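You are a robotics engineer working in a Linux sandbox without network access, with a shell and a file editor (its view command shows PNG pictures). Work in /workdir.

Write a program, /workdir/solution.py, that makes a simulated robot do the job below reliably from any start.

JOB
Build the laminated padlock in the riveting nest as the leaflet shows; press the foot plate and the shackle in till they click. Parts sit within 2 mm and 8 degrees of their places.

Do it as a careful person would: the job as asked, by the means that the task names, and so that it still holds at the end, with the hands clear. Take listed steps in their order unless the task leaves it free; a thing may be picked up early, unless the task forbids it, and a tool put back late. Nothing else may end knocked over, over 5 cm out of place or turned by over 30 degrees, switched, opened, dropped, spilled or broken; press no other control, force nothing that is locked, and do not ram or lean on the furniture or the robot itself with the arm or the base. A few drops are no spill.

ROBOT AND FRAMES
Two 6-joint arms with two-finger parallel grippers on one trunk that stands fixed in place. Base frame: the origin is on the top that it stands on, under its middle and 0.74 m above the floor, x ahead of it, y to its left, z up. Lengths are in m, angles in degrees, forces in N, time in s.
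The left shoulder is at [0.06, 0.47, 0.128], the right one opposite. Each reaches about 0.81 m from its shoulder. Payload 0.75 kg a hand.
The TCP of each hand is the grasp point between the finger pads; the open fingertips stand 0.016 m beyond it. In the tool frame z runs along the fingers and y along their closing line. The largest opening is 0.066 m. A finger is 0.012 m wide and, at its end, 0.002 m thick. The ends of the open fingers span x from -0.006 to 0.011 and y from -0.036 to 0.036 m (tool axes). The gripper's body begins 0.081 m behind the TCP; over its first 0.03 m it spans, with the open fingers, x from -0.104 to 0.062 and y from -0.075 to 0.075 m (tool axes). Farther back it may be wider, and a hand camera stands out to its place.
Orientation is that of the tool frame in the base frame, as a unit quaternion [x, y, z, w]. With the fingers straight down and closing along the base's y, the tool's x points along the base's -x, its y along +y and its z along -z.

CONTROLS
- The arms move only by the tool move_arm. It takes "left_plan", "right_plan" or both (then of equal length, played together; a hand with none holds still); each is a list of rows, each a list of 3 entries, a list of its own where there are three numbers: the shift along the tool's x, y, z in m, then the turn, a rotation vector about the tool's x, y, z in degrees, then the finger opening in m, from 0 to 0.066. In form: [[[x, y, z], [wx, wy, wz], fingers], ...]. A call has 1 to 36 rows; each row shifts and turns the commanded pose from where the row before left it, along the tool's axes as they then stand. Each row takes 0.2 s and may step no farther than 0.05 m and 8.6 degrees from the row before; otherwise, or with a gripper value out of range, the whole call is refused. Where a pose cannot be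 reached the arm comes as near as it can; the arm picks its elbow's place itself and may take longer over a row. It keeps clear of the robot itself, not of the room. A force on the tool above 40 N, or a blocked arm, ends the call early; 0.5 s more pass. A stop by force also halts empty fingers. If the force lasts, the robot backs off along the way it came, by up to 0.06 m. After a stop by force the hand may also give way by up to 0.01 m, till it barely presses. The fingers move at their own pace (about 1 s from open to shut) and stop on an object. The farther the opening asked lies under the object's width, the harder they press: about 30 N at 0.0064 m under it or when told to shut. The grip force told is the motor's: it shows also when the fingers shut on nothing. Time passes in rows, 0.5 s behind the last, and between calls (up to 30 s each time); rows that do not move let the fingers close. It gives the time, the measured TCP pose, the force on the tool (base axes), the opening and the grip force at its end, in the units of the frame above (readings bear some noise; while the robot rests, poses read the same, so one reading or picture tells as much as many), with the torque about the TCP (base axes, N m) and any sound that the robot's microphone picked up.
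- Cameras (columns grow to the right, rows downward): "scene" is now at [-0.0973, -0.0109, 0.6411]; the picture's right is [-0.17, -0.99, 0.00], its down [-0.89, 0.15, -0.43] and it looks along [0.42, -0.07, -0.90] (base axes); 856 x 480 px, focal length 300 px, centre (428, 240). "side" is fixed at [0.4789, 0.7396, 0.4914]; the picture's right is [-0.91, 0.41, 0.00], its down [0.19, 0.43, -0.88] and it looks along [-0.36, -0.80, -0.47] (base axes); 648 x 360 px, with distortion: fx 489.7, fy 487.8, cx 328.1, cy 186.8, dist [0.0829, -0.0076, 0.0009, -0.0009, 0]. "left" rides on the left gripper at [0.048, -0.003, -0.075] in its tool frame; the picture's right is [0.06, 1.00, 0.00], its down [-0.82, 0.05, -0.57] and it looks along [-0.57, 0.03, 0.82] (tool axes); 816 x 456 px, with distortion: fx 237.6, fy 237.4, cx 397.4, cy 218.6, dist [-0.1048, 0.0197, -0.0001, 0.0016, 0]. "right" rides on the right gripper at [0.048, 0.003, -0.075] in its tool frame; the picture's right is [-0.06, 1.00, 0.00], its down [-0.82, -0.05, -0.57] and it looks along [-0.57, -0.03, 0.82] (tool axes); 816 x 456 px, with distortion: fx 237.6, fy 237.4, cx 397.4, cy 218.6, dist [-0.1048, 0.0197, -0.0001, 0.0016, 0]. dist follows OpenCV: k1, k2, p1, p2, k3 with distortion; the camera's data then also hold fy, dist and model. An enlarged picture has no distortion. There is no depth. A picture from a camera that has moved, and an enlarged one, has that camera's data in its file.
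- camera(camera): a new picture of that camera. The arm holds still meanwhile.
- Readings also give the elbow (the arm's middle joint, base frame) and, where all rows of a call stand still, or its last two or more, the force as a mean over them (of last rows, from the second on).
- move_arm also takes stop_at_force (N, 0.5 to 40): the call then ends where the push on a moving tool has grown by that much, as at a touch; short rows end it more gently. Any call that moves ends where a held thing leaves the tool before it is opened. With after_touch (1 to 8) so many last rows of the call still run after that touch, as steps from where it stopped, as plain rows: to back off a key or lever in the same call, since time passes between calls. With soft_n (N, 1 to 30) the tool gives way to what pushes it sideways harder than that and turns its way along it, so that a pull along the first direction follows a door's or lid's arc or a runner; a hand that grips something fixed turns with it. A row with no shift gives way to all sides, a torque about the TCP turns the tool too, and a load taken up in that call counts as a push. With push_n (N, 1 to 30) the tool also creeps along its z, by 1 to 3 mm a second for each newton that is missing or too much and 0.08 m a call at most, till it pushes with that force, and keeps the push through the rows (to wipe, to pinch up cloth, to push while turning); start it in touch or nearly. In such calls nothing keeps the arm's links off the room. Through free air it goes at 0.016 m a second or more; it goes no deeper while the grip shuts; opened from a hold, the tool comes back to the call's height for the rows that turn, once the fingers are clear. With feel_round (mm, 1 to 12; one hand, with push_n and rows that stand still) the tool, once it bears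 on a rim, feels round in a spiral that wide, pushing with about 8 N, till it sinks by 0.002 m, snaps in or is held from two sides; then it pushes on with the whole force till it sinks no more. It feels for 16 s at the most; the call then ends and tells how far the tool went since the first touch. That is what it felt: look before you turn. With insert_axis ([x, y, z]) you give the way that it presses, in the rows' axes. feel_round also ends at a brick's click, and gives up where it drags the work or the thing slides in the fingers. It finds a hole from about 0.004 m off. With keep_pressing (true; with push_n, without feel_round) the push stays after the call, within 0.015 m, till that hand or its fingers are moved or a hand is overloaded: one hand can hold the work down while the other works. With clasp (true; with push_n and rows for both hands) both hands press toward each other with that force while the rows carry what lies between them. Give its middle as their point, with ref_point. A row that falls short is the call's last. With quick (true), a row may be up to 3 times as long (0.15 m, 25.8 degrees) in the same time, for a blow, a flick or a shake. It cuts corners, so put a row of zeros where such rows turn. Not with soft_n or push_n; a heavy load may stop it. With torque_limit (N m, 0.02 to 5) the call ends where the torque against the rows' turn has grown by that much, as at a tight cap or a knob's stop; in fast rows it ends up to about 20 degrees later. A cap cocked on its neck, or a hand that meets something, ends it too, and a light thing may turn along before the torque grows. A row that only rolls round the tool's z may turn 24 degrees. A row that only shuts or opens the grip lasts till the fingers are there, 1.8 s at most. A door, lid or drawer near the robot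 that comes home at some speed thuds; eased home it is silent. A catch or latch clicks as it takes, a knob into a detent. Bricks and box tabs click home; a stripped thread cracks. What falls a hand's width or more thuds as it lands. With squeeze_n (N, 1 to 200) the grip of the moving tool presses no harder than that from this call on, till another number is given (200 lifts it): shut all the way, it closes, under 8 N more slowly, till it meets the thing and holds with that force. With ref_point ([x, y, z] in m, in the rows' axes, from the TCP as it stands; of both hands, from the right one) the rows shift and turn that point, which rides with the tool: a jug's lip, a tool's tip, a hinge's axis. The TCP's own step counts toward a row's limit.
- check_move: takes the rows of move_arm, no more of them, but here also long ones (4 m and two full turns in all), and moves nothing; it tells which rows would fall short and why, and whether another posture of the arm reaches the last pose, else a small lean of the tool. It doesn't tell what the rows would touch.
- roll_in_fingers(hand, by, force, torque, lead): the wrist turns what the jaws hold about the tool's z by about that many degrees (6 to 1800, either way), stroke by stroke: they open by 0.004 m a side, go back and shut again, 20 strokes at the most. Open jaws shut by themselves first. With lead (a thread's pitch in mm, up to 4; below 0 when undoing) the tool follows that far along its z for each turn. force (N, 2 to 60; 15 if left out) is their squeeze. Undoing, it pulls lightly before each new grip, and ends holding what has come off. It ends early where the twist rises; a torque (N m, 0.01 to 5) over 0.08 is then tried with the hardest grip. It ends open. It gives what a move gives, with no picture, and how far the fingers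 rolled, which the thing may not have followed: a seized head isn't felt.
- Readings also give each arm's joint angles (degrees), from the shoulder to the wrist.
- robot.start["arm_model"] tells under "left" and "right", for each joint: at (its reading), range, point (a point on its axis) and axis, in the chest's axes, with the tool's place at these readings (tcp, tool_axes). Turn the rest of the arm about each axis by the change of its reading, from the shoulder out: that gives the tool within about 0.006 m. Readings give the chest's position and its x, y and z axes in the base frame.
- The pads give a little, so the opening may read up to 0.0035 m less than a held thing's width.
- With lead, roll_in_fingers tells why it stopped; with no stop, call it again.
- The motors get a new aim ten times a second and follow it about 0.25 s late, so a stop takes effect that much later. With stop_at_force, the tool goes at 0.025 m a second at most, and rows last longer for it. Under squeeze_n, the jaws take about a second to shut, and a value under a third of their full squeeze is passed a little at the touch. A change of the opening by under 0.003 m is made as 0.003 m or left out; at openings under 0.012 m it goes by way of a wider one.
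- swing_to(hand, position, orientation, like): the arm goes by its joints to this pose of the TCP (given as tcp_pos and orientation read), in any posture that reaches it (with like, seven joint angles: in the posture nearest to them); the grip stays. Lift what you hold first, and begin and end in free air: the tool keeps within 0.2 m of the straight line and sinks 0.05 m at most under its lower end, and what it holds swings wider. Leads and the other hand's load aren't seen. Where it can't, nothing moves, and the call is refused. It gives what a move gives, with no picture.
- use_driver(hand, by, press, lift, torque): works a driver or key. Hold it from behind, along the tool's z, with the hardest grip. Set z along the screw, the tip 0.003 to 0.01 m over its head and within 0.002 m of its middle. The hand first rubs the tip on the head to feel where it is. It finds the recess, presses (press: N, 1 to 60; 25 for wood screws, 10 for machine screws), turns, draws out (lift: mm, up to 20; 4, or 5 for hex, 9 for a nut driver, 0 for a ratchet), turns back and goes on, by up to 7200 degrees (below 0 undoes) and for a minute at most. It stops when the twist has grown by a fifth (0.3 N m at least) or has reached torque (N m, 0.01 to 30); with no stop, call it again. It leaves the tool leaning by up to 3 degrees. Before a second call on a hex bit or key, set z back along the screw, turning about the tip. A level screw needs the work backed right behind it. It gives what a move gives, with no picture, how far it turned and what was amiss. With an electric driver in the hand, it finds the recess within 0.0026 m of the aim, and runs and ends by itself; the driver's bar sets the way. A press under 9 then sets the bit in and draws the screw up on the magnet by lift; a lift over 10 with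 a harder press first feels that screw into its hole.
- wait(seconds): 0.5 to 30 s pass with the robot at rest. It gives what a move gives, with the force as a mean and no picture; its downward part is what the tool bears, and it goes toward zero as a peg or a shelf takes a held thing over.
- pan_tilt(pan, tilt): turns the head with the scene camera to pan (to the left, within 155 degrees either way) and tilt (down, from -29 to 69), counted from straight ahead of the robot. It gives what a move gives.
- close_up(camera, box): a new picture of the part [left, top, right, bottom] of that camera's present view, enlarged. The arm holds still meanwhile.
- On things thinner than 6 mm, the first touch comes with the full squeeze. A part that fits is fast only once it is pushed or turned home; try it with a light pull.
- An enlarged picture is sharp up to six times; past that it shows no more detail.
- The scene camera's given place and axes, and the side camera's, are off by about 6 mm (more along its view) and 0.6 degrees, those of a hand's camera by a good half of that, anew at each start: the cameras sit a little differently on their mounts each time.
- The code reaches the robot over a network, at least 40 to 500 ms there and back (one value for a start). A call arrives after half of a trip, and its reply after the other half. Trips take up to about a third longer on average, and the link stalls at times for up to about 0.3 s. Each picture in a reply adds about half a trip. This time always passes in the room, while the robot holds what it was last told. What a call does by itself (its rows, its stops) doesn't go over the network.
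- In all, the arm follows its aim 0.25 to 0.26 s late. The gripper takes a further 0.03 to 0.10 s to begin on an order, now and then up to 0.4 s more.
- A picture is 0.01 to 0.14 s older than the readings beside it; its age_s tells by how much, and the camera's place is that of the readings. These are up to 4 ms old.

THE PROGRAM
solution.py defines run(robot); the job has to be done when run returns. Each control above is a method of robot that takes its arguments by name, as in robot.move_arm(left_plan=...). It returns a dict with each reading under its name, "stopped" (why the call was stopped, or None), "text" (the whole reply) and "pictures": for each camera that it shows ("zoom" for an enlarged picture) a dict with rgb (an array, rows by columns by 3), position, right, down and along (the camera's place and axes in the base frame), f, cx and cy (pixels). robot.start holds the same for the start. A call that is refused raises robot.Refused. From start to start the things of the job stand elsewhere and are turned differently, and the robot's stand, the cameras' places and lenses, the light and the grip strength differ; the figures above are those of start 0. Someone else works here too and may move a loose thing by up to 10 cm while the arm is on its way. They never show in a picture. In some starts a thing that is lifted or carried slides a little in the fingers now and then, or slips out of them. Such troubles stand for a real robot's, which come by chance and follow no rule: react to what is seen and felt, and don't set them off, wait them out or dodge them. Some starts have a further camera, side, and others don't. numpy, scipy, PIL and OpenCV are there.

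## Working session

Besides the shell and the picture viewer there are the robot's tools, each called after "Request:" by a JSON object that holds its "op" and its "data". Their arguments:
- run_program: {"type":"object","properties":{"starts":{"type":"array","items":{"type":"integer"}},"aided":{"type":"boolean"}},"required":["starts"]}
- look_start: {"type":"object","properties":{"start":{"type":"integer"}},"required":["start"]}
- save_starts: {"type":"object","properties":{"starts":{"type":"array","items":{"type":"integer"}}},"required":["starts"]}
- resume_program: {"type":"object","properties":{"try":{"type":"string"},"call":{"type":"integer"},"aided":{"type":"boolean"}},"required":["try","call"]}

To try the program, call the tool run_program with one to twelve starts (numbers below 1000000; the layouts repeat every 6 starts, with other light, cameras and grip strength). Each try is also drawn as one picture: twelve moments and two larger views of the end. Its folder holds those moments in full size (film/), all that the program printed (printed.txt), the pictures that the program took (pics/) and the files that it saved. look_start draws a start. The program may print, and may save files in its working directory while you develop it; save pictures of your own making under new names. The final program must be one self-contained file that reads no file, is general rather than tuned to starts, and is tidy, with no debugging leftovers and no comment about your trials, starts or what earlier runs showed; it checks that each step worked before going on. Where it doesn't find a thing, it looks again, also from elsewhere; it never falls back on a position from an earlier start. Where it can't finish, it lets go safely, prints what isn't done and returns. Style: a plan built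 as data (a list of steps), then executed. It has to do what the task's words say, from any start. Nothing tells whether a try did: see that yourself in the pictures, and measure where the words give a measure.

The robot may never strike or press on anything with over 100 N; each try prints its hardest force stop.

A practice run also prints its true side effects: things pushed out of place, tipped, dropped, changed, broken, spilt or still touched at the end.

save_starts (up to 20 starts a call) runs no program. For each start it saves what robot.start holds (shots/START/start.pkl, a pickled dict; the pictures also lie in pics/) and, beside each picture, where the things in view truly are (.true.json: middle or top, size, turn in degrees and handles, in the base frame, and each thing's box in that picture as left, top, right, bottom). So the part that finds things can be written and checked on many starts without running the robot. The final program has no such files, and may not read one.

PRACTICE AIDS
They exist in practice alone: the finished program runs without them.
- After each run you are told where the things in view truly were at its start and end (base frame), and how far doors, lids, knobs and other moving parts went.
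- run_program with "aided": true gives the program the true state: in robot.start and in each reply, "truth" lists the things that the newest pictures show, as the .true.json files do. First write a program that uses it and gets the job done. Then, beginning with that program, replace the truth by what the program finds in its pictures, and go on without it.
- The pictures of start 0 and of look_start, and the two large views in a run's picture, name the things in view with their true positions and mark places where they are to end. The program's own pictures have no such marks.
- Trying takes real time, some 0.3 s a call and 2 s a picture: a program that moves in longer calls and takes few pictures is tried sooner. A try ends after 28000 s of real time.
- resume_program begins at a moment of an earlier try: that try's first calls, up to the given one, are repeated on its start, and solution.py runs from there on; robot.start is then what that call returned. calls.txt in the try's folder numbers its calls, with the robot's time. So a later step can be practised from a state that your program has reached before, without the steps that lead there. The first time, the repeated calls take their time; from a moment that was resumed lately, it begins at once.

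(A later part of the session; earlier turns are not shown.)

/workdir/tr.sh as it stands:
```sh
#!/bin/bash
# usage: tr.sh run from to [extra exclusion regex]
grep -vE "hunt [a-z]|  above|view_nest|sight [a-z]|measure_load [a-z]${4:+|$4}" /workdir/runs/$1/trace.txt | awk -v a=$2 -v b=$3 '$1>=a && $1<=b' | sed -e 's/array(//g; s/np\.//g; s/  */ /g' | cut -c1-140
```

```bash
cd /workdir; cat src/e_job.py | sed -n 1,430p
```

```text
# ---------------------------------------------------------------- the plan

@dataclass
class Step:
    action: str
    kind: str = ""
    z: float = 0.0          # height of the part's underside when it is home
    x: float = 0.0          # its place along the lock
    square: bool = False    # what stands up through it is centred, by the plate below and then by this one

    def __str__(self):
        return f"{self.action} {self.kind}".strip()


PLAN = [
    Step("survey"),
    Step("calibrate"),
    Step("put", "bumper", 14),
    Step("put", "foot plate", 16.5),
    Step("press", "foot plate", 16.5),
    Step("put", "bore plate", 20.5),
    Step("put", "bore plate", 24.5),
    Step("put", "core", 20.5),
    Step("put", "bore plate", 28.5, square=True),
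    Step("put", "bore plate", 32.5),
    Step("put", "latch plate", 36.5),
    Step("put", "cam", 36.5),
    Step("put", "dog", 36.5, x=10.4),
    Step("put", "dog", 36.5, x=-10.4),
    Step("put", "latch plate", 40.5, square=True),
    Step("put", "latch plate", 44.5),
    Step("put", "shackle plate", 48.5),
    Step("put", "shackle plate", 52.5),
    Step("put", "shackle", 38),
    Step("press", "shackle", 38),
    Step("clear"),
]
PATIENCE = 3600.0           # after so many seconds no step is tried again


class GivenUp(Exception):
    """A step can't be got done."""


# ---------------------------------------------------------------- how each part is handled

@dataclass(eq=False)
class Part:
    kind: str
    pose: np.ndarray
    fallen: bool = False    # it may lie any way near that pose
    trail: tuple = ()       # or near one of these places
    mirages: tuple = ()     # poses that it seemed to have, but couldn't be taken in

    def skin(self):
        return carry(self.pose, SHAPES[self.kind].skin)

    def solid(self, margin=0.5):
        return carry(self.pose, SHAPES[self.kind].box(margin))

    def body(self):
        """Like solid, without what stands out of its top."""
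        shape = SHAPES[self.kind]
        return carry(self.pose, shape.box(0.5) * (1, 1, shape.level / shape.size[2]))

    @property
    def floor(self):
        return min(0.0, self.skin()[:, 2].min())


@dataclass
class Grasp:
    hand: np.ndarray        # the hand's pose in the part's frame
    width: float
    builds: bool = True     # if not, the part is set down elsewhere and taken anew
    doubt: float = 0.0      # what speaks against it
    entry: float = 0.0      # the fingers come down this far beside the part and then slide onto it
    spare: float = 16.0     # how much wider than the part they stand

    @property
    def opening(self):
        return min(self.width + self.spare, WIDE)

    @cached_property
    def narrowed(self):
        """The same grip for tight places."""
        return replace(self, spare=5.0)

    @cached_property
    def tips(self):
        return slab(5, self.opening / 2 + 1.5, 0)

    def on(self, pose, floor):
        """Where the hand comes down and where it grips, for a part at this pose."""
        hands = [pose @ upright(y=aside) @ self.hand for aside in (self.entry, 0)]
        return [raised(hand, max(0, floor + 0.5 - lowest(hand, self.tips))) for hand in hands]


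@dataclass
class Handling:
    grasps: list
    guide: str              # the thing that it goes into
    mouth: float            # the height at which its underside gets there
    within: float           # how closely it is aimed
    home: tuple             # how far under and over its place it may be seen when it is there
    proud: float = 0.0      # how far it stands above its place till it is pressed
    squeeze: float = 200
    reversible: bool = False
    topples: int = 90       # how far it may be tilted after a fall


def squarely(hand, width):
    return [Grasp(upright(yaw=flip) @ hand, width) for flip in (0, 180)]


def pinches(lines, width, most=132, side=0, shift=0, depth=0, builds=False, doubt=0, entry=0):
    """Ways to close the fingers along each of these poses' y, leaning round it by up to so much."""
    leans, sides, shifts = range(-most, most + 1, 11), {0, side, -side}, {0, shift, -shift}
    return [Grasp(line @ frame(turn=(0, lean, 0)) @ frame((off, 0, -depth), (tip, 0, 0)) @ upright(yaw=flip),
                  width, builds, doubt + abs(tip) / 3 + abs(off), entry)
            for line, lean, tip, off, flip in product(lines, leans, sides, shifts, (0, 180))]


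def all_round(z, length, width):
    """Ways to take a small part across or along, squarely or askew."""
    return [grasp for yaw in (0, 25, -25, 90, 65, -65) for grasp in pinches(
        [upright(z=z, yaw=yaw)], width if abs(yaw) < 45 else length, side=12, shift=3.5, doubt=abs(wrap(yaw, 90)) / 4)]


PLATE = Handling(
    squarely(upright(z=0.5), 32)
    + pinches([upright(z=0.5)], 32, 99, side=6)
    + pinches([upright(x, 0, 0.5) for x in (18, -18)], 32, 99, side=6, doubt=4)
    + [grasp for entry, doubt in ((19, 12), (-19, 12), (0, 24))
       for grasp in pinches([upright(z=0.5, yaw=90)], 64, 99, doubt=doubt, entry=entry)]
    + pinches([frame((x, y, 2), (90, 0, 0)) for x, y in ((22, 0), (-22, 0), (0, 8), (0, -8))], 4, 176, doubt=10),
    "nest", 60, 0.7, (-1.4, 2.7), reversible=True)
HANDLING = {
    "bumper": Handling(
        squarely(upright(z=6.5), 37) + pinches([upright(x, 0, 6.5) for x in (0, 18, -18)], 37, 176)
        + pinches([upright(x, 0, 6.5, 90) for x in (33.5, -33.5)], 2, 33, doubt=4),
        "nest", 19, 0.6, (-2.5, 2.5), squeeze=15, topples=180),
    "foot plate": Handling(
        squarely(upright(z=22, yaw=68.2), 58.4) + squarely(upright(z=22, yaw=-68.2), 58.4)
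        + pinches([upright(z=0.7)], 32) + pinches([upright(x, 0, 25) for x in (25, -25)], 24.5, 99, depth=3, doubt=4)
        + pinches([upright(0, y, 25, 90) for y in (10, -10)], 54.5, 99, depth=3, doubt=4),
        "bumper", 26, 0.4, (-2, 3.7), proud=1.2, topples=180),
    "bore plate": PLATE,
    "latch plate": PLATE,
    "shackle plate": PLATE,
    "core": Handling(squarely(upright(z=9.5), 19) + all_round(9.5, 14, 19), "bore plate", 28.5, 0.5, (-4, 4.5)),
    "cam": Handling(squarely(upright(z=5.5), 10) + all_round(5.5, 12, 10),
                    "latch plate", 40.5, 0.4, (-5, 3.7), reversible=True),
    "dog": Handling(squarely(upright(1, 0, 5.5), 14) + all_round(5.5, 8, 14),
                    "latch plate", 40.5, 0.4, (-5, 3.7), reversible=True),
    "shackle": Handling(
        pinches([upright(z=60)], 9.5, 33, builds=True)
        + pinches([upright(z=44, yaw=90)], 49.5, 55, depth=4, builds=True, doubt=25)
        + pinches([upright(z=36, yaw=90)], 49.5, 176, depth=4)
        + pinches([upright(x, 0, 36, 90) for x in (20, -20)], 9.5, 132, depth=4, doubt=10),
        "nest", 56.5, 0.6, (-2.5, 3.7), proud=1.2),
}


# ---------------------------------------------------------------- the bench

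RACK, STAND = 18.0, 6.0     # heights at which the plates and the shackle wait
WALL = 27.0                 # the fingertips clear the bumper's wall at this height
CLEAR = 130.0               # what is carried clears everything at this height
LEAN = 58.5                 # the most that a hand leans to take or set down a part
TILES = list(product((50, 280), (225, -225)))                                   # what the head looks at
PATCHES = np.array(list(product(range(60, 361, 100), range(-300, 301, 100))))   # where a hand may look
RAILS = np.vstack([slab(2, 48, -3) + (17, 0, 0), slab(2, 48, -3) - (17, 0, 0), block(32, 48, -RACK, -6)])


def arm_base(x, y):
    """Points round an arm's foot and the box behind it."""
    box = [(x - back, y + side, z) for back in range(100, 201, 10) for side in (-65, 65) for z in (15, 50, 85)]
    return np.vstack([column(x, y, (110, 15, 90), (60, 105, 240)), box])


def waiting(kind):
    """The shape that a part has while it waits, and the heights at which it may lie."""
    if kind == "shackle":
        return SHAPES["stand"], [STAND]
    return SHAPES[kind], [RACK, 0.0] if HANDLING.get(kind) is PLATE else [0.0]


def variants(pose, rises, lean):
    """A pose, and others that lie higher or lower and lean a little."""
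    leans = [(0, 0, 0)] + [(lean * x, lean * y, 0) for x, y in ((1, 0), (-1, 0), (0, 1), (0, -1)) if lean]
    return [raised(pose, rise) @ frame(turn=turn) for rise in (0, *rises) for turn in leans]


def rests(parts):
    """Points on the racks and the stand that these parts wait on."""
    return [carry(part.pose, block(55, 25, -STAND, 17) if part.kind == "shackle" else RAILS)
            for part in parts if part.pose[2, 3] > 3]


def kinds(parts):
    return Counter(part.kind for part in parts)


def identify(views, counts, solids):
    """Finds so many parts of each kind in overviews of the bench, the large ones first."""
    found = []
    for large in (True, False):
        taken, candidates = solids + [part.solid(4) for part in found] + rests(found), []
        yaws, cell, count = (np.arange(0, 180, 6), 1.5, 6) if large else (np.arange(0, 180, 15), 1.0, 4)
        turns = np.arange(-6, 7, 3) if large else np.arange(-90, 90, 6)
        spread = (4, 4, 6, 0.6, 0.6, 3) if large else (2, 2, 0.3, 0.2, 0.2, 3)
        for (view, middle, reach), kind in product(views, +counts):
            shape, heights = waiting(kind)
            if shape.large != large:
                continue
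            for rough in view.search(shape, upright(*middle, heights[0]), reach, yaws, cell, taken, count):
                if rough.score > 0.2:
                    closer = view.search(shape, rough.pose, 5, turns, 0.55 * cell, taken)[0]
                    fitted = view.vetted(shape, view.fit(shape, closer.pose, spread, taken, tries=3))
                    pose = levelled(at_height(fitted.pose, view.camera[:3, 3], heights[0]))
                    candidates.append(((closer.score + fitted.score) / 2, Part(kind, pose)))
        for score, part in sorted(candidates, key=lambda candidate: -candidate[0]):
            apart = all(np.hypot(*gap(part.pose, other.pose)[:2]) > (25 if large else 8) for other in found)
            if score > 0.52 and apart and kinds(found)[part.kind] < counts[part.kind]:
                found.append(part)
    return found


def clearance(poses, points, opening=None):
    """The least distance between points and a hand at these poses; without an opening, its body alone."""
    solids = [BODY] + [finger(opening, side) for side in (1, -1) if opening]
    return min(outside(carry(inverse(pose), points), hull(solid)).min() for pose in poses for solid in solids)


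def vantage(hand):
    """Where the camera has a good view of what a hand at this pose would grip."""
    pose = hand @ upright(10, 0, CLEAR - hand[2, 3])
    return raised(pose, CLEAR - pose[2, 3])


def resting(kind, grasp):
    """The pose in which a part held so can be set on the bench, as upright as the hand's body lets it.

    The shackle can't stand, and lies with its legs along x.
    """
    points = np.vstack([SHAPES[kind].skin, carry(grasp.hand, grasp.tips)])
    axis = unit(np.cross(grasp.hand[:3, 2], (0, 0, 1)))
    poses = [frame(turn=axis * angle) for angle in range(0, 180, 3)]
    if kind == "shackle":
        poses[:0] = [frame(turn=(0, -90, 0)) @ upright(yaw=yaw) for yaw in (90, -90)]
    poses = (raised(pose, 0.3 - lowest(pose, points)) for pose in poses)
    return next(pose for pose in poses if lowest(pose @ grasp.hand, BODY) > 13 and tilt_of(pose @ grasp.hand) < LEAN)


def lies_at(pose, place, within):
    """Whether a pose is about that of a known place, or under it."""
    miss = gap(place, facing(pose, yaw_of(place)))
    return miss[2] < 2.7 and np.all(np.abs(miss[[0, 1, 3, 4, 5]]) < (within, within, 6, 6, 12))


def turned_up(kind, pose):
    """The pose with the other face up, if that is more upright and the part is the same both ways."""
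    if HANDLING[kind].reversible and tilt_of(pose) > 90:
        return pose @ frame((0, 0, SHAPES[kind].size[2]), (180, 0, 0))
    return pose


# ---------------------------------------------------------------- the job

@dataclass
class Load:
    part: Part              # as it lay when it was taken
    grasp: Grasp
    held: np.ndarray        # its pose in the hand's frame


class Job:
    def __init__(self, robot):
        self.link = Link(robot)
        self.arms = [Arm(self.link, name) for name in ("left", "right")]
        self.arm, self.load = self.arms[0], None
        self.nest, self.loose, self.built, self.clicked = None, [], [], set()
        self.ghosts, self.tried = [], []    # parts that weren't where they seemed to be; poses of failed grips
        self.rests = []                     # points on the nest, the racks and the stand
        self.posts = np.vstack([column(0, 0, (50, 15, 105), (25, 120, 300)),
                                *(arm_base(*arm.chain.points[0, :2]) for arm in self.arms)])

    def perform(self, step):
        """Carries out a step, starting afresh after a setback."""
        for attempt in range(8):
            try:
                if attempt:
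                    self.clear()
                return getattr(self, step.action)(step, attempt)
            except Setback as trouble:
                print(f"{step}: {trouble}")
            if self.link.state["clock"] > PATIENCE and step.action != "clear":
                break
        raise GivenUp(step)

    # moving about

    def obstacles(self, but=None):
        return np.vstack(self.rests + [part.skin() for part in self.loose + self.built if part is not but])

    def allows(self, arm, pose, opening):
        """Whether an arm can take up a pose. The robot keeps off its posts going by its own readings."""
        return arm.reaches(pose) and clearance([arm.chain.pose(arm.solve(pose))], self.posts, opening) > 5

    def travel(self, goal):
        """Goes up, across to above a pose and round the robot's own posts."""
        arm = self.arm
        height = CLEAR + (max(0, -lowest(self.load.held, SHAPES[self.load.part.kind].skin)) if self.load else 0)
        if arm.pose()[2, 3] < height - 15:
            arm.rise(height - arm.pose()[2, 3])
        start, end = arm.angles(), arm.solve(raised(goal, max(0, height - goal[2, 3])))

        def room(*vias):
            stops = [start, *vias, end]
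            path = np.vstack([np.linspace(a, b, 8)[1:-1] for a, b in zip(stops, stops[1:])])
            return clearance([arm.pose(angles) for angles in path], self.posts, WIDE)

        needed = min(25, clearance([arm.pose(start), arm.pose(end)], self.posts, WIDE) - 3)
        if room() < needed:
            vias = [(start + end) / 2 + (waist, 0, 0, 0, 0, share * (end - start)[5])
                    for waist in (0, 8, -8, 16, -16, 30, -30) for share in (0, 0.5, -0.5)]
            arm.go(max(vias, key=lambda via: min(room(via), needed + 15)))
        try:
            arm.go(end)
        except Unreachable:     # short swings may find a way where a long one doesn't
            for angles in np.linspace(arm.angles(), end, 6)[1:]:
                arm.go(angles)

    def park(self):
        self.travel(upright(300, 470 * self.arm.side, 200, 180))

    def use(self, arm):
        if arm is not self.arm:
            self.park()
            self.arm = arm

    def natural(self, pose):
        """The pose or its half turn, whichever has the camera's side toward the shoulder."""
        return facing(pose, self.arm.chain.polar(pose)[0] + 180)

    def clear(self, step=None, attempt=0):
        """Sets down what is held and takes both hands out of the way."""
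        if self.load and self.holding():
            self.put_aside()
        elif self.load:
            self.loose.append(Part(self.load.part.kind, self.arm.pose() @ self.load.held, True, self.arm.trail()))
            self.load = None
        for self.arm in sorted(self.arms, key=lambda arm: arm is not self.arm):
            if self.arm.opening == 0:
                self.arm.grip(self.arm.width() + 10)
            self.park()
            self.arm.grip(WIDE)

    # looking

    def head_views(self, pan):
        self.link.call("pan_tilt", pan=pan, tilt=66)
        lens = self.link.call("camera", camera="scene")["pictures"]["scene"]
        for x, y in TILES:
            tile = carry(inverse(camera_pose(lens)), corners((x - 140, y - 245, 0), (x + 140, y + 245, 0)))
            picture = self.link.close_up("scene", lens, tile)
            yield View(picture, camera_pose(picture)), (x, y), (130, 240)

    def hand_views(self):
        for arm, x, y in product(self.arms, (280, 130), (280, 90)):
            self.use(arm)
            self.travel(self.natural(upright(x, y * arm.side, 190, 90)))
            middle = (x - 20, y * arm.side)
            yield arm.look(carry(upright(*middle), slab(150, 130, 0))), middle, (150, 130)

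    def survey(self, step=None, attempt=0, kind="nest"):
        """Finds the nest and the loose parts, looking from elsewhere too till that kind is among them."""
        self.clear()
        counts = (kinds(step for step in PLAN if step.action == "put") + Counter(nest=int(self.nest is None))
                  - kinds(self.built))
        found, solids = [], self.rests + [part.solid(4) for part in self.built + self.ghosts]
        for pan in (0, 30, -30, None):
            seen = identify(list(self.hand_views() if pan is None else self.head_views(pan)), counts, solids)
            found = max(found, seen, key=lambda parts: (kind in kinds(parts), len(parts)))
            if kind in kinds(found) and (kinds(found) == counts or kind != "nest" or pan in (-30, None)):
                break
        else:
            self.loose += [Part(kind, part.pose, True, part.trail, (part.pose,))
                           for part in self.ghosts if part.kind == kind]
            self.ghosts = []
            raise Setback(f"no {kind} in sight")
        unseen = [part for part in self.loose if part.kind not in kinds(found)]
        self.loose = [part for part in found if part.kind != "nest"] + unseen
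        if self.nest is None:
            self.nest = next(part.pose for part in found if part.kind == "nest")
            self.rests = [carry(self.nest, block(61, 37, 0, 19)), *rests(self.loose)]

    def calibrate(self, step, attempt):
        """Each arm learns what its readings are off by, from seeing the empty nest from several sides."""
        shape, sides = SHAPES["nest"], [(30, 20, 135, 0), (40, 25, 115, 55), (40, -5, 115, -55), (15, 5, 70, 0)]
        for arm in sorted(self.arms, key=lambda arm: arm is not self.arm):
            self.use(arm)
            nest, count = self.natural(self.nest), 0
            for k, (x, y, z, yaw) in enumerate(sides):
                goal = upright(x + 8 * attempt, y * arm.side) @ levelled(nest, z) @ upright(yaw=yaw * arm.side)
                if k == 0:
                    self.travel(goal)
                    arm.find_fingers()
                elif k < 3 or count:
                    arm.move(goal)
                reach, turn = (10, 3) if count > 1 else (35, 12)
                match = arm.look(carry(nest, shape.box(reach + 4))).locate(
                    shape, variants(nest, (8, -8, 16, -16), 5), (5, 5, 8, 4, 4, 4), reach, turn)
                if match.score > SURE - 0.04 * attempt:
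                    arm.learn(match.pose, nest, (0.5, 0.5, 0.5, 0.3, 0.3, 0.3))
                    count += 1
            if count < 2:
                raise Setback("the hand's camera doesn't find the nest")

    def view_nest(self):
        """A picture of the nest, what hides parts of it, and where the nest is in it."""
        view = self.arm.look(carry(self.nest, corners((-62, -38, 15), (62, 38, 50))))
        solids = [Part(self.load.part.kind, self.arm.pose() @ self.load.held).body()] if self.load else []
        match = view.locate(SHAPES["nest"], [self.nest], (1.5, 1.5, 1.5, 0.5, 0.5, 1), 5, 2,
                            solids + [part.body() for part in self.built])
        return view, solids, match.pose if match.score > SEEN else self.nest

    def sight(self, part, reach, turn):
        """Corrects a loose part's pose, and tells how plainly it shows there.
```

```bash
cd /workdir; cat src/e_job.py | sed -n 430,845p
```

```text
        """Corrects a loose part's pose, and tells how plainly it shows there.

        A large one that lies flat also tells the arm its height and lean.
        """
        arm = self.arm
        if part.fallen:
            shape, guesses, spread = SHAPES[part.kind], variants(part.pose, (4, -4), 5), (2.5, 2.5, 2.5, 3, 3, 3)
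        else:
            shape, heights = waiting(part.kind)
            rises = [z + rise - part.pose[2, 3] for z in heights for rise in {0, 6 * shape.large, -6 * shape.large}]
            guesses = variants(part.pose, rises, 3 * shape.large)
            spread = (2.5, 2.5, 2.5, 1.5, 1.5, 3) if shape.large else (2, 2, 1.2, 0.6, 0.6, 3)
        view = (self.look_round if part.fallen else arm.look)(carry(part.pose, shape.box(reach + 4)))
        match = view.locate(shape, guesses, spread, reach, turn)
        if match.score > SEEN and part.fallen:
            part.pose = self.grounded(part, view, match).pose
        elif match.score > SEEN:
            from_hand = inverse(arm.pose()) @ match.pose
            flat = levelled(match.pose, min(heights, key=lambda z: abs(z - match.pose[2, 3])))
            if shape.large and match.score > PLAIN and np.all(np.abs(gap(match.pose, flat)) < (1, 1, 5, 3, 3, 1)):
                arm.learn(match.pose, flat, (50, 50, 0.5, 0.35, 0.35, 50))
            part.pose = arm.pose() @ from_hand
            part.fallen = tilt_of(part.pose) > 4
            part.pose = part.pose if part.fallen else levelled(part.pose)
        return match.score

    def look_round(self, points):
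        """A close-up of these points, with what is fixed near them as solids."""
        view, middle = self.arm.look(points), points.mean(axis=0)[:2]
        view.strict = True
        view.solids += [solid for solid in self.rests + [part.body() for part in self.built]
                        if np.linalg.norm(solid[:, :2] - middle, axis=1).min() < 120]
        return view

    def peer(self, place, reach, turn):
        """A picture of what lies round a place, from another side at each turn."""
        over = upright(*place)
        self.use(min(self.arms, key=lambda arm: arm.chain.polar(over)[1] - 50 * (arm is self.arm)))
        sides = [over @ upright(yaw=self.arm.chain.polar(over)[0] + 180 + yaw) for yaw in (40, -40, 100, -100)]
        hands = [side @ frame((back, 0, 0), (0, lean, 0)) @ upright(z=CLEAR + 10)
                 for (lean, back), side in product(((0, 45), (0, 0), (-20, 0), (0, -60)), sides)]
        hands = [hand for hand in hands if self.allows(self.arm, hand, WIDE)][:4] or hands[-1:]
        self.arm.grip(WIDE)
        self.travel(hands[turn % len(hands)])
        return self.look_round(column(*place, (reach, 0, 30)))

    def support(self, part, place, reach):
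        """The greatest height at which a part can lie on something so near a place."""
        points = self.obstacles(but=part)
        return (points[np.linalg.norm(points[:, :2] - place, axis=1) < reach, 2] + 3).max(initial=0)

    def grounded(self, part, view, match):
        """A match, fitted anew along the line of sight if the part would float or lie in the bench."""
        shape, pose = SHAPES[part.kind], turned_up(part.kind, match.pose)
        low = lowest(pose, shape.skin)
        rise = np.clip(low, 0, self.support(part, shape.place(pose), max(shape.size) / 2 + 20)) - low
        if abs(rise) < 2:
            return Match(pose, match.score)
        guess = at_height(pose, view.camera[:3, 3], pose[2, 3] + rise)
        return view.vetted(shape, view.fit(shape, guess, (1.2, 1.2, 1.2, 4, 4, 4), tries=12))

    def astray(self, part, seat, matches):
        """The matches that are neither in the part's seat nor of a like part that lies where it belongs."""
        shape = SHAPES[part.kind]
        known = [(seat, 5)] + [(raised(other.pose, 0 if shape.large else 4), 5 if other in self.built else 28)
                               for other in self.loose + self.built
                               if SHAPES[other.kind].size[:2] == shape.size[:2] and not other.fallen]
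        settled = [match for match in matches if any(lies_at(match.pose, *place) for place in known)]
        doubts = [0.06 * sum(lies_at(match.pose, pose, 6) for pose in part.mirages) for match in matches]
        matches = [Match(match.pose, match.score - doubt) for match, doubt in zip(matches, doubts)]
        return ranked(match for match in matches if match.score > FAINT and not any(
            other.score >= match.score and np.hypot(*gap(other.pose, match.pose)[:2]) < shape.size[0] / 3
            for other in settled))

    def hunt(self, part, seat):
        """Finds a fallen part near where it may have got to, in pictures from two sides or more."""
        shape, views, best, lead = SHAPES[part.kind], [], Match(part.pose, 0.0), SEEN
        trail = part.trail or (shape.place(part.pose),)
        places = list(trail) * (4 if len(trail) < 3 else 2)
        if part.mirages:
            places += sorted(PATCHES, key=lambda at: np.linalg.norm(trail - at, axis=1).min())[:16]
        while places and best.score < PLAIN:
            place, matches = places.pop(0), []
            turn = sum(np.linalg.norm(place - before) < 45 for _, _, before in views)
            view = self.peer(place, 70 + shape.size[0] / 2, turn + len(part.mirages))
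            heights = np.arange(0, min(self.support(part, place, 100), 60) + 8, 15)
            for tilt in range(0, HANDLING[part.kind].topples + 1, 15):
                matches += [self.grounded(part, view, match) for match in view.sweep(shape, place, 70, tilt, heights)]
                seeds = self.astray(part, seat, matches)[:6]
                if shape.large and seeds and seeds[0].score > SURE:
                    break
            views.sort(key=lambda earlier: np.linalg.norm(place - earlier[2]) < 110)
            for other, other_seeds, _ in views[-3:]:
                pairs = [(view, seed, other) for seed in other_seeds] + [(other, seed, view) for seed in seeds]
                best = best_of([best, *self.astray(part, seat, [
                    self.grounded(part, here, here.confirm(shape, seed, there)) for here, seed, there in pairs])])
            views.append((view, seeds, place))
            if seeds and seeds[0].score > lead:
                lead, places = seeds[0].score + 0.03, [shape.place(seeds[0].pose), *places]
        if best.score < SEEN:
            self.miss(part)
        part.pose, part.trail = best.pose, (shape.place(best.pose), *trail)

    def miss(self, part):
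        self.loose.remove(part)
        self.ghosts.append(part)
        raise Setback("it isn't where it was")

    # taking a part

    def choose(self, parts, arms, grasps):
        """The safest way to bring a hand to one of these parts, as arm, part and grasp."""
        options = []
        for part, arm in product(parts, arms):
            floor, (bearing, distance) = part.floor, arm.chain.polar(part.pose)
            for grasp in grasps if distance < 620 else []:
                hand = part.pose @ grasp.hand
                if tilt_of(hand) > LEAN or lowest(hand, grasp.tips) < floor - 1.7 or lowest(hand, BODY) < 12:
                    continue
                roll, behind = abs(wrap(yaw_of(hand) - bearing - 180)), -100 - carry(hand, BODY)[:, 0].min()
                cost = (grasp.doubt + tilt_of(hand) / 4 + 15 * abs(hand[2, 1]) + max(0, behind) / 8
                        + (not grasp.builds) * (20 + 0.6 * max(0, tilt_of(grasp.hand) - 35))
                        + roll / 30 + distance / 50 + (arm is not self.arm) * (30 if part.fallen else 1))
                options += [(cost, arm, part, grasp, floor), (cost + 12, arm, part, grasp.narrowed, floor)]
        best, least, points = None, 150, {part: self.obstacles(but=part) for part in parts}
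        for cost, arm, part, grasp, floor in sorted(options, key=lambda option: option[0]):
            if cost >= least:
                break
            hands = grasp.on(part.pose, floor)
            room = clearance(hands, np.vstack([self.posts, points[part]]), grasp.opening)
            cost += (4 * max(0, 5 - room, 6 - 3 * room) + 1.5 * max(0, 25 - clearance(hands, points[part]))
                     + 25 * sum(np.all(np.abs(gap(hands[1], tried)) < (5, 5, 5, 8, 8, 8)) for tried in self.tried))
            if cost < least and all(self.allows(arm, hand, grasp.opening) for hand in [*hands, vantage(hands[0])]):
                best, least = (arm, part, grasp), cost
        if best is None:
            for part in parts:
                part.mirages += (part.pose,)
            raise NoWay("it is out of reach")
        return best

    def holding(self):
        width, grasp = self.arm.width(), self.load.grasp
        return width > 0.5 and (not grasp.builds or -3.5 < width - grasp.width < 2)

    def take(self, arm, part, grasp):
        start, hand = grasp.on(part.pose, part.floor)
        self.tried.append(hand)
        self.use(arm)
        self.travel(vantage(start))
        arm.grip(max(grasp.opening, waiting(part.kind)[0].size[1] + 16))
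        arm.move(start @ upright(z=max(carry(inverse(start), part.skin())[:, 2].max() + 12, 24)))
        if self.sight(part, 5, 3) < SEEN:
            part.mirages += (part.pose,)
            if len(part.mirages) > 2:
                self.miss(part)
            raise Setback("it can't be made out from close by")
        start, hand = grasp.on(part.pose, part.floor)
        if clearance([start, hand], self.obstacles(but=part)) < 3:
            raise Unreachable("there is no room for the hand")
        arm.grip(grasp.opening)
        if arm.land(start, (0.8, 0.6, 0.5))[2] > 2:
            part.fallen = True
            raise Setback("the fingers don't get down beside it")
        if grasp.entry:
            arm.move(hand, free=False)
        arm.rest()
        arm.grip(0, squeeze_n=HANDLING[part.kind].squeeze)
        miss = twist(inverse(hand) @ arm.pose())[:3] * (1, 0, 1)
        self.load = Load(part, grasp, inverse(hand @ frame(miss)) @ part.pose)
        self.loose.remove(part)
        if not self.holding():
            self.let_go()
            raise Setback("the fingers didn't close on it")
        arm.rise(25)

    def let_go(self, part=None):
        """Opens the fingers and draws them back. Unless the part is given as it lies, it may have settled any way."""
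        arm, width = self.arm, self.load.grasp.width
        arm.rest()
        self.loose.append(part or Part(self.load.part.kind, arm.pose() @ self.load.held, fallen=True))
        self.load = None
        arm.grip(width + (14 if width < 25 else 34))
        arm.move(arm.pose() @ upright(z=30), free=False)

    def free_spots(self, kind, grasp):
        """Ways in which a part held so can lie on the bench with room round it."""
        points, side = np.vstack([self.posts, self.obstacles()])[:, :2], self.arm.side
        places = sorted(product(range(140, 281, 20), range(side * 80, side * 321, side * 20)), key=lambda at: (
            np.hypot(at[0] - 200, at[1] - side * 200) / 20 - min(np.linalg.norm(points - at, axis=1).min(), 75)))
        pose, yaws = resting(kind, grasp), (120, 150, 210, 240) if kind == "shackle" else range(0, 360, 30)
        return [Part(kind, upright(*place, yaw=self.arm.chain.polar(upright(*place))[0] + yaw) @ pose)
                for place in places[:5] for yaw in yaws]

    def set_down(self, part, run_in):
        """Lays the load down as this part lies, coming straight down for the last stretch."""
        goal = part.pose @ inverse(self.load.held)
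        self.tried.append(goal)
        self.travel(vantage(goal))
        with suppress(Blocked):
            self.arm.land(raised(goal, run_in), (1, 1, 1))
            self.arm.move(goal, free=False)
        self.tried.pop()
        self.let_go(Part(part.kind, part.pose, part.fallen or tilt_of(part.pose) > 4))

    def put_aside(self):
        """Sets the load down on the bench. A standing shackle, and what finds no place, goes back where it was."""
        part, grasp = self.load.part, Grasp(inverse(self.load.held), self.load.grasp.width)
        for _ in range(0 if part.kind == "shackle" and tilt_of(part.pose) < 10 else 4):
            with suppress(Unreachable, NoWay):
                return self.set_down(self.choose(self.free_spots(part.kind, grasp), [self.arm], [grasp])[1], 3)
        return self.set_down(part, 22)

    def fetch(self, step):
        """Takes a part in a grip that it can be built in with, a fallen one before the others."""
        grasps = HANDLING[step.kind].grasps
        for _ in range(8):
            parts = [part for part in self.loose if part.kind == step.kind]
            part = next((part for part in parts if part.fallen), None)
            try:
                if part is None:
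                    arm, part, grasp = self.choose(parts, self.arms, grasps)
                    self.use(arm)
                    arm.grip(WIDE)
                    self.travel(vantage(grasp.on(part.pose, part.floor)[0]))
                    score = self.sight(part, 28, 90)
                    if score < FAINT:
                        self.miss(part)
                    part.fallen |= score < PLAIN
                if part.fallen:
                    self.hunt(part, self.seat(step))
                self.take(*self.choose([part], self.arms if part.fallen else [self.arm], grasps))
            except Unreachable:
                if self.load:
                    raise
                continue
            if self.load.grasp.builds:
                return
            self.put_aside()
        raise Setback("found no good grip")

    # building it in

    def seat(self, step):
        return self.nest @ upright(step.x, 0, step.z)

    def measure_load(self):
        """Looks at how the part sits in the fingers."""
        arm, load = self.arm, self.load
        if not self.holding():
            raise Setback("it slipped out of the fingers")
        shape = SHAPES[load.part.kind]
        slides = [arm.pose() @ frame((0, 0, drop), (0, pitch, 0)) @ load.held
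                  for drop, pitch in product((0, -3, -6, 3), (0, -7, 7, -14, 14))]
        match = arm.look(carry(slides[0], shape.box(7))).locate(shape, slides, (1.5,) * 6, 8, 6)
        if match.score < SEEN:
            raise Setback("it can't be made out in the fingers")
        load.held = inverse(arm.pose()) @ match.pose

    def find_seat(self, step):
        """Where the part is to go, as the hand's camera sees it from where it is."""
        view, solids, nest = self.view_nest()
        guide = next((part for part in self.built[::-1] if part.kind == HANDLING[step.kind].guide), None)
        if guide:
            later = [part.body() for part in self.built[self.built.index(guide) + 1:]]
            guess = nest @ inverse(self.nest) @ guide.pose
            match = view.locate(SHAPES[guide.kind], [guess], (0.6, 0.6, 0.6, 0.3, 0.3, 0.6), 2, 0, solids + later)
            nest = (match.pose if match.score > SEEN else guess) @ upright(z=-guide.pose[2, 3])
        return facing(levelled(nest @ upright(step.x, 0, step.z)), yaw_of(self.arm.pose() @ self.load.held))

    def above(self, seat):
        """How far the part in the fingers is above its seat."""
        if not self.holding():
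            raise Setback("it slipped out of the fingers")
        return (self.arm.pose() @ self.load.held)[2, 3] - seat[2, 3]

    def enter(self, step):
        """Brings the part over its seat and a little way in."""
        arm, handling = self.arm, HANDLING[step.kind]
        mouth, seat = handling.mouth - step.z, self.seat(step)
        ends = [seat @ upright(yaw=flip) for flip in (0, 180)]
        seat = max(ends, key=lambda end: min(clearance([end @ inverse(self.load.held)], self.posts, 40), 40)
                   - abs(wrap(yaw_of(end @ inverse(self.load.held)) - arm.chain.polar(end)[0] - 180)) / 5)
        self.travel(seat @ inverse(self.load.held))
        for k in range(7):
            arm.move(raised(seat, mouth + 12) @ inverse(self.load.held))
            self.measure_load()
            seat = self.find_seat(step)
            aside = (k > 1) * 0.5 * np.array([np.cos(2.4 * k), np.sin(2.4 * k)])
            touching = arm.solve(seat @ upright(*aside, mouth) @ inverse(self.load.held))
            arm.land(arm.pose(arm.lowered(touching, -2)), (handling.within, handling.within, 0.8))
            arm.sink(min(mouth, 5) + 2.5)
            if self.above(self.find_seat(step)) < mouth - 2:    # the joints give, so only the camera can tell
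                return seat
        if self.ghosts:     # what went missing may lie in the way
            self.loose.append(Part(step.kind, raised(seat, mouth), fallen=True))
        raise Setback("it doesn't go in")

    def lower(self, step, seat):
        """Takes the part down to where it can be let go, easing it past what stands up from below."""
        arm, handling = self.arm, HANDLING[step.kind]
        stop = max(WALL - step.z, 1.8 if step.square else 0.3) if handling is PLATE else handling.proud + 0.6
        for k in range(8):
            if self.above(seat) > stop + 0.7:
                arm.move(raised(seat, stop) @ inverse(self.load.held), free=False)
            if self.above(seat) < stop + 1.4:
                if step.square:
                    arm.shake(1.5)
                return
            arm.sink(-3)
            arm.shake(1 + k / 8)
        arm.move(raised(seat, handling.mouth - step.z + 5) @ inverse(self.load.held), free=False)
        raise Setback("it doesn't go down")

    def inspect(self, step, least, but=None):
        """The part's pose if it shows so plainly in its place. A small one is seen from the side, to show a tilt."""
        arm, seat, shape = self.arm, self.seat(step), SHAPES[step.kind]
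        goal = self.natural(self.nest) @ (upright(z=max(step.z + shape.size[2] + 18, 70)) if shape.large
                                          else upright(z=70, yaw=70 * arm.side))
        if np.abs(gap(arm.pose(), goal)[[0, 1, 3, 4, 5]]).max() > 25:
            self.travel(goal)
        arm.move(goal)
        arm.grip(WIDE)
        view, _, nest = self.view_nest()
        seen = nest @ inverse(self.nest)
        if step.kind == "shackle":
            view = arm.look(carry(seat, shape.box(6)))
        view.strict = not shape.large
        solids = [carry(seen, part.body()) for part in self.built if view.strict and part is not but]
        match = view.vetted(shape, view.fit(shape, seen @ seat, (0.7, 0.7, 3, 2, 2, 1.5), solids, tries=36))
        miss, (under, over) = twist(inverse(seen @ seat) @ match.pose), HANDLING[step.kind].home
        if (match.score > least - 0.1 * view.strict and under < miss[2] < over
                and np.hypot(*miss[:2]) < 2 and np.hypot(*miss[3:5]) < 4):
            return levelled(inverse(seen) @ match.pose, step.z)
        return None

    def jiggle(self, part):
        """Lifts a plate a little on its rivets and shakes it, which centres what stands in it."""
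        arm, goal = self.arm, self.natural(levelled(part.pose, max(part.pose[2, 3] + 1.5, WALL)))
        self.travel(goal)
        arm.grip(50)
        arm.land(goal, (1, 0.6, 0.5))
        arm.rest()
        arm.grip(0, squeeze_n=10)
        arm.sink(-1)
        arm.shake(1.5)
        arm.rest()
        arm.grip(WIDE)
        arm.move(raised(goal, 30), free=False)

    def mend(self, step):
        """Looks at the small parts that stand up in a plate's way, and puts back what was jolted out of place."""
        for earlier in PLAN[:PLAN.index(step)]:
            shape = SHAPES.get(earlier.kind)
            if shape and not shape.large and earlier.z + shape.level > step.z:
                part = min((part for part in self.built if part.kind == earlier.kind),
                           key=lambda part: np.hypot(*gap(part.pose, self.seat(earlier))[:2]))
                if self.inspect(earlier, SEEN, but=part) is None:
                    self.built.remove(part)
                    self.loose.append(Part(part.kind, part.pose, fallen=True))
                    self.perform(earlier)

    def put(self, step, attempt):
        clicks, parts = self.link.clicks, [part for part in self.loose if part.kind == step.kind]
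        fallen = [part for part in parts if part.fallen]
        near = any(np.hypot(*gap(part.pose, self.nest)[:2]) < 60 for part in fallen)
        pose = self.inspect(step, SEEN + 0.1) if near else None     # it may have dropped into its place
        if pose is None:
            if not fallen and attempt and step.square:
                self.mend(step)
            if not fallen and (attempt or not parts):
                self.survey(kind=step.kind)
            if not fallen and step.square:
                self.jiggle(next(part for part in self.built[::-1] if part.kind == step.kind))
            self.fetch(step)
            self.lower(step, self.enter(step))
            self.let_go()
            pose = self.inspect(step, SEEN)
        if self.link.clicks > clicks:
            self.clicked.add(step.kind)
        if pose is None:
            raise Setback("it doesn't sit in its place")
        self.loose, self.tried = [part for part in self.loose if not part.fallen], []
        self.built.append(Part(step.kind, pose))

    def press(self, step, attempt):
        """Presses on the part's middle with the fingertips till it clicks."""
        if step.kind in self.clicked:
            return
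        arm, clicks = self.arm, self.link.clicks
        top = self.natural(self.built[-1].pose) @ (upright(z=72) if step.kind == "shackle" else upright(3, 0, 4))
        if attempt:
            self.travel(top)
        arm.grip(4)
        arm.land(raised(top, 3.5), (1, 0.5, 1))
        arm.sink(4)
        for force in (10, 18, 25, 30):
            if self.link.clicks == clicks:
                arm.rows(np.zeros((6, 6)), push_n=force)
        arm.move(raised(top, 45), free=False)
        arm.grip(WIDE)
        if self.link.clicks == clicks:
            raise Setback("it doesn't click")
        self.clicked.add(step.kind)


def run(robot):
    job = Job(robot)
    for number, step in enumerate(PLAN):
        try:
            job.perform(step)
        except GivenUp as failed:
            with suppress(GivenUp):
                job.perform(PLAN[-1])
            print(f"Gave up at: {failed}. Not done:", ", ".join(map(str, PLAN[number:-1])))
            return
    print("The padlock is built.")
```

```bash
cd /workdir; ./tr.sh 055_start83 590 900 "confirm|survey|HEARD|shake|find_seat" | head -120
```

```text
594 inspect latch plate 0.81 [ 0.1 -0.6 1.1 0.2 0.6 -0.1]
594 STEP 15 put latch plate 44.5 t=854 cpu=144
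598 sight ('latch plate', '0.85', [ 258.6, -286.8, 19.8]), False_)
598 TAKE right latch plate [ 258.6 -286.8 19.8] r270 roll-27 lean0 side0 rel0 w 32 True doubt 0 body 95 room 7
602 sight ('latch plate', '0.87', [ 259.6, -287.3, 20. ]), False_)
605 land [ 0.4 -0.1 0.2]
609 STOPPED stopped (right hand): the held thing left the tool; the commanded pose is now the measured one
610 SETBACK it slipped out of the fingers
610 holding NO 0.0
622 hunt ('latch plate', [ 255.6, -281.9, 19.3]), 'tilt 0')
622 TAKE right latch plate [ 255.6 -281.9 19.3] r271 roll156 lean0 side0 rel0 w 32 True doubt 0 body 95 room 7
626 sight ('latch plate', '0.85', [ 255.3, -282.7, 20. ]), True)
629 land [ 0.1 0. -0.3]
634 STOPPED stopped (right hand): the held thing left the tool; the commanded pose is now the measured one
635 SETBACK it slipped out of the fingers
635 holding NO 0.0
644 inspect latch plate 0.67 [-0.3 0. -2.6 -0.2 -0.3 -0.3]
651 hunt ('latch plate', [121.2, -10.5, 41. ]), 'tilt 44')
651 TAKE left latch plate [121.2 -10.5 41. ] r484 roll53 lean-11 side0 rel32 w 64 False doubt 12 body 68 room 7
655 sight ('latch plate', '0.84', [121.5, -9.9, 42.2]), True)
662 land [-0.3 0.1 0.3]
671 STOPPED stopped (left hand): the force on the tool passed its limit at 40 N (the readings are from after the stop); the commanded pose i
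671 SETBACK the hand was stopped on its way
674 put_aside ([200. , 220. , 0.3]), 'tilt 0')
678 sight ('latch plate', '0.22', [200. , 220. , 0.3]), False_)
678 SETBACK it isn't where it was
721 SETBACK no latch plate in sight
779 hunt ('latch plate', [107.1, -2.6, 43.4]), 'tilt 3')
779 TAKE left latch plate [107.1 -2.6 43.4] r474 roll-6 lean3 side0 rel0 w 32 True doubt 0 body 79 room 6
783 sight ('latch plate', '0.77', [106. , -3.3, 44.3]), True)
788 land [-0.1 0.5 0.1]
795 measure_load ([-0.6, 0. , -0.4, 0.3, 0.4, 0.1]), 30.7)
798 land [ 0.3 -0.5 -0.2]
802 measure_load ([-0.9, 0. , -0.6, 0.3, -0.8, 0.1]), 30.7)
805 land [ 0.4 0. -0.2]
809 measure_load ([-0.8, 0. , -0.1, 0.4, -5.2, 0.1]), 30.7)
812 land [-0.4 -0.1 0.3]
816 measure_load ([-0.7, 0. , -0.2, 0.3, -7.4, -0. ]), 30.7)
819 land [ 0.3 -0. 0.1]
823 measure_load ([ -0.5, 0. , 0.3, 0.3, -12.5, -0.1]), 30.7)
826 land [0. 0.1 0.3]
830 measure_load ([ 0.6, 0. , -1. , 0.6, -25.7, 0. ]), 30.7)
833 land [0.7 0.4 0.1]
837 measure_load ([ 0.4, -0.1, -2.1, 0.7, -35. , 0.1]), 30.7)
840 land [ 0.5 -0.3 -0.1]
842 SETBACK it doesn't go in
852 land [ 2.4 1.5 -0.2]
856 put_aside ([200., 220., 1.]), 'tilt 0')
874 sight ('latch plate', '0.86', [201.1, 219.4, 0.6]), False_)
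874 TAKE left latch plate [201.1 219.4 0.6] r287 roll-28 lean0 side0 rel0 w 32 True doubt 0 body 68 room 68
878 sight ('latch plate', '0.84', [200.4, 217.8, 0.1]), False_)
881 land [ 0.3 0.4 -0.3]
886 STOPPED stopped (left hand): the held thing left the tool; the commanded pose is now the measured one
887 SETBACK it slipped out of the fingers
887 holding NO 0.0
896 inspect latch plate 0.39 [ 0.3 0.7 0.1 -0.2 0.4 -0.1]
```

```bash
cd /workdir; sed -n 640,680p runs/055_start83/calls.txt | cut -c1-220; ls runs/055_start83/pics | awk -F_ '$1>=630 && $1<=800' | tr '\n' ' '; cat w/zm.py
```

```text
640 924.3 s move_arm
641 927.0 s swing_to
642 928.2 s swing_to
643 929.3 s move_arm
644 929.6 s close_up
645 931.8 s move_arm
646 933.1 s swing_to
647 934.6 s swing_to
648 935.0 s close_up
649 966.2 s move_arm
650 968.0 s swing_to
651 968.4 s close_up
652 1001.5 s swing_to
653 1002.6 s move_arm
654 1003.9 s swing_to
655 1004.3 s close_up
656 1005.9 s move_arm
657 1007.0 s swing_to
658 1008.1 s swing_to
659 1009.2 s swing_to
660 1010.3 s swing_to
661 1011.5 s swing_to
662 1012.5 s swing_to
663 1013.7 s swing_to
664 1014.8 s swing_to
665 1016.6 s move_arm
666 1017.7 s swing_to
667 1018.8 s move_arm
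668 1020.3 s swing_to
669 1023.2 s swing_to
670 1025.0 s swing_to
671 1026.6 s swing_to
672 1027.7 s swing_to
673 1029.5 s move_arm
674 1030.8 s swing_to
675 1031.9 s move_arm
676 1033.3 s swing_to
677 1036.1 s swing_to
678 1036.4 s close_up
679 1044.1 s swing_to
680 1045.1 s move_arm
631_zoom.json 631_zoom.png 642_zoom.json 642_zoom.png 646_zoom.json 646_zoom.png 650_zoom.json 650_zoom.png 668_zoom.json 668_zoom.png 671_zoom.json 671_zoom.png 675_zoom.json 675_zoom.png 694_zoom.json 694_zoom.png 698_zoom.json 698_zoom.png 702_zoom.json 702_zoom.png 706_zoom.json 706_zoom.png 730_zoom.json 730_zoom.png 740_scene.json 740_scene.png 741_zoom.json 741_zoom.png 742_zoom.json 742_zoom.png 743_zoom.json 743_zoom.png 744_zoom.json 744_zoom.png 746_scene.json 746_scene.png 747_zoom.json 747_zoom.png 748_zoom.json 748_zoom.png 749_zoom.json 749_zoom.png 750_zoom.json 750_zoom.png 752_scene.json 752_scene.png 753_zoom.json 753_zoom.png 754_zoom.json 754_zoom.png 755_zoom.json 755_zoom.png 756_zoom.json 756_zoom.png 758_zoom.json 758_zoom.png 760_zoom.json 760_zoom.png 762_zoom.json 762_zoom.png 764_zoom.json 764_zoom.png 767_zoom.json 767_zoom.png 769_zoom.json 769_zoom.png 771_zoom.json 771_zoom.png 773_zoom.json 773_zoom.png 781_zoom.json 781_zoom.png 784_zoom.json 784_zoom.png 787_zoom.json 787_zoom.png 791_zoom.json 791_zoom.png 794_zoom.json 794_zoom.png 798_zoom.json 798_zoom.png # usage: zm.py cols size half run:call ...   raw crop round the nest
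from lib import *
cols,size,half=int(sys.argv[1]),int(sys.argv[2]),float(sys.argv[3]);ims=[];L={}
for a in sys.argv[4:]:
    r,n=a.split(':');run=rundir(r);n=int(n)
    if run not in L: L[run]=getlog(run)['log']
    l=max((l for l in L[run] if l['t']=='sight' and l['n']==n and l['kind']=='nest'),key=lambda l:l['score'])
    v=viewof(run,l);im=cv2.resize(v.rgb[:,:,::-1].copy(),None,fx=2,fy=2,interpolation=cv2.INTER_CUBIC)
    ims.append(label(crop(v,im,Shape((2*half,2*half,10),0,'',[],None),l['pose']@upright(z=38),size,2,0),a))
mont(ims,'/workdir/w/m.png',cols)
```

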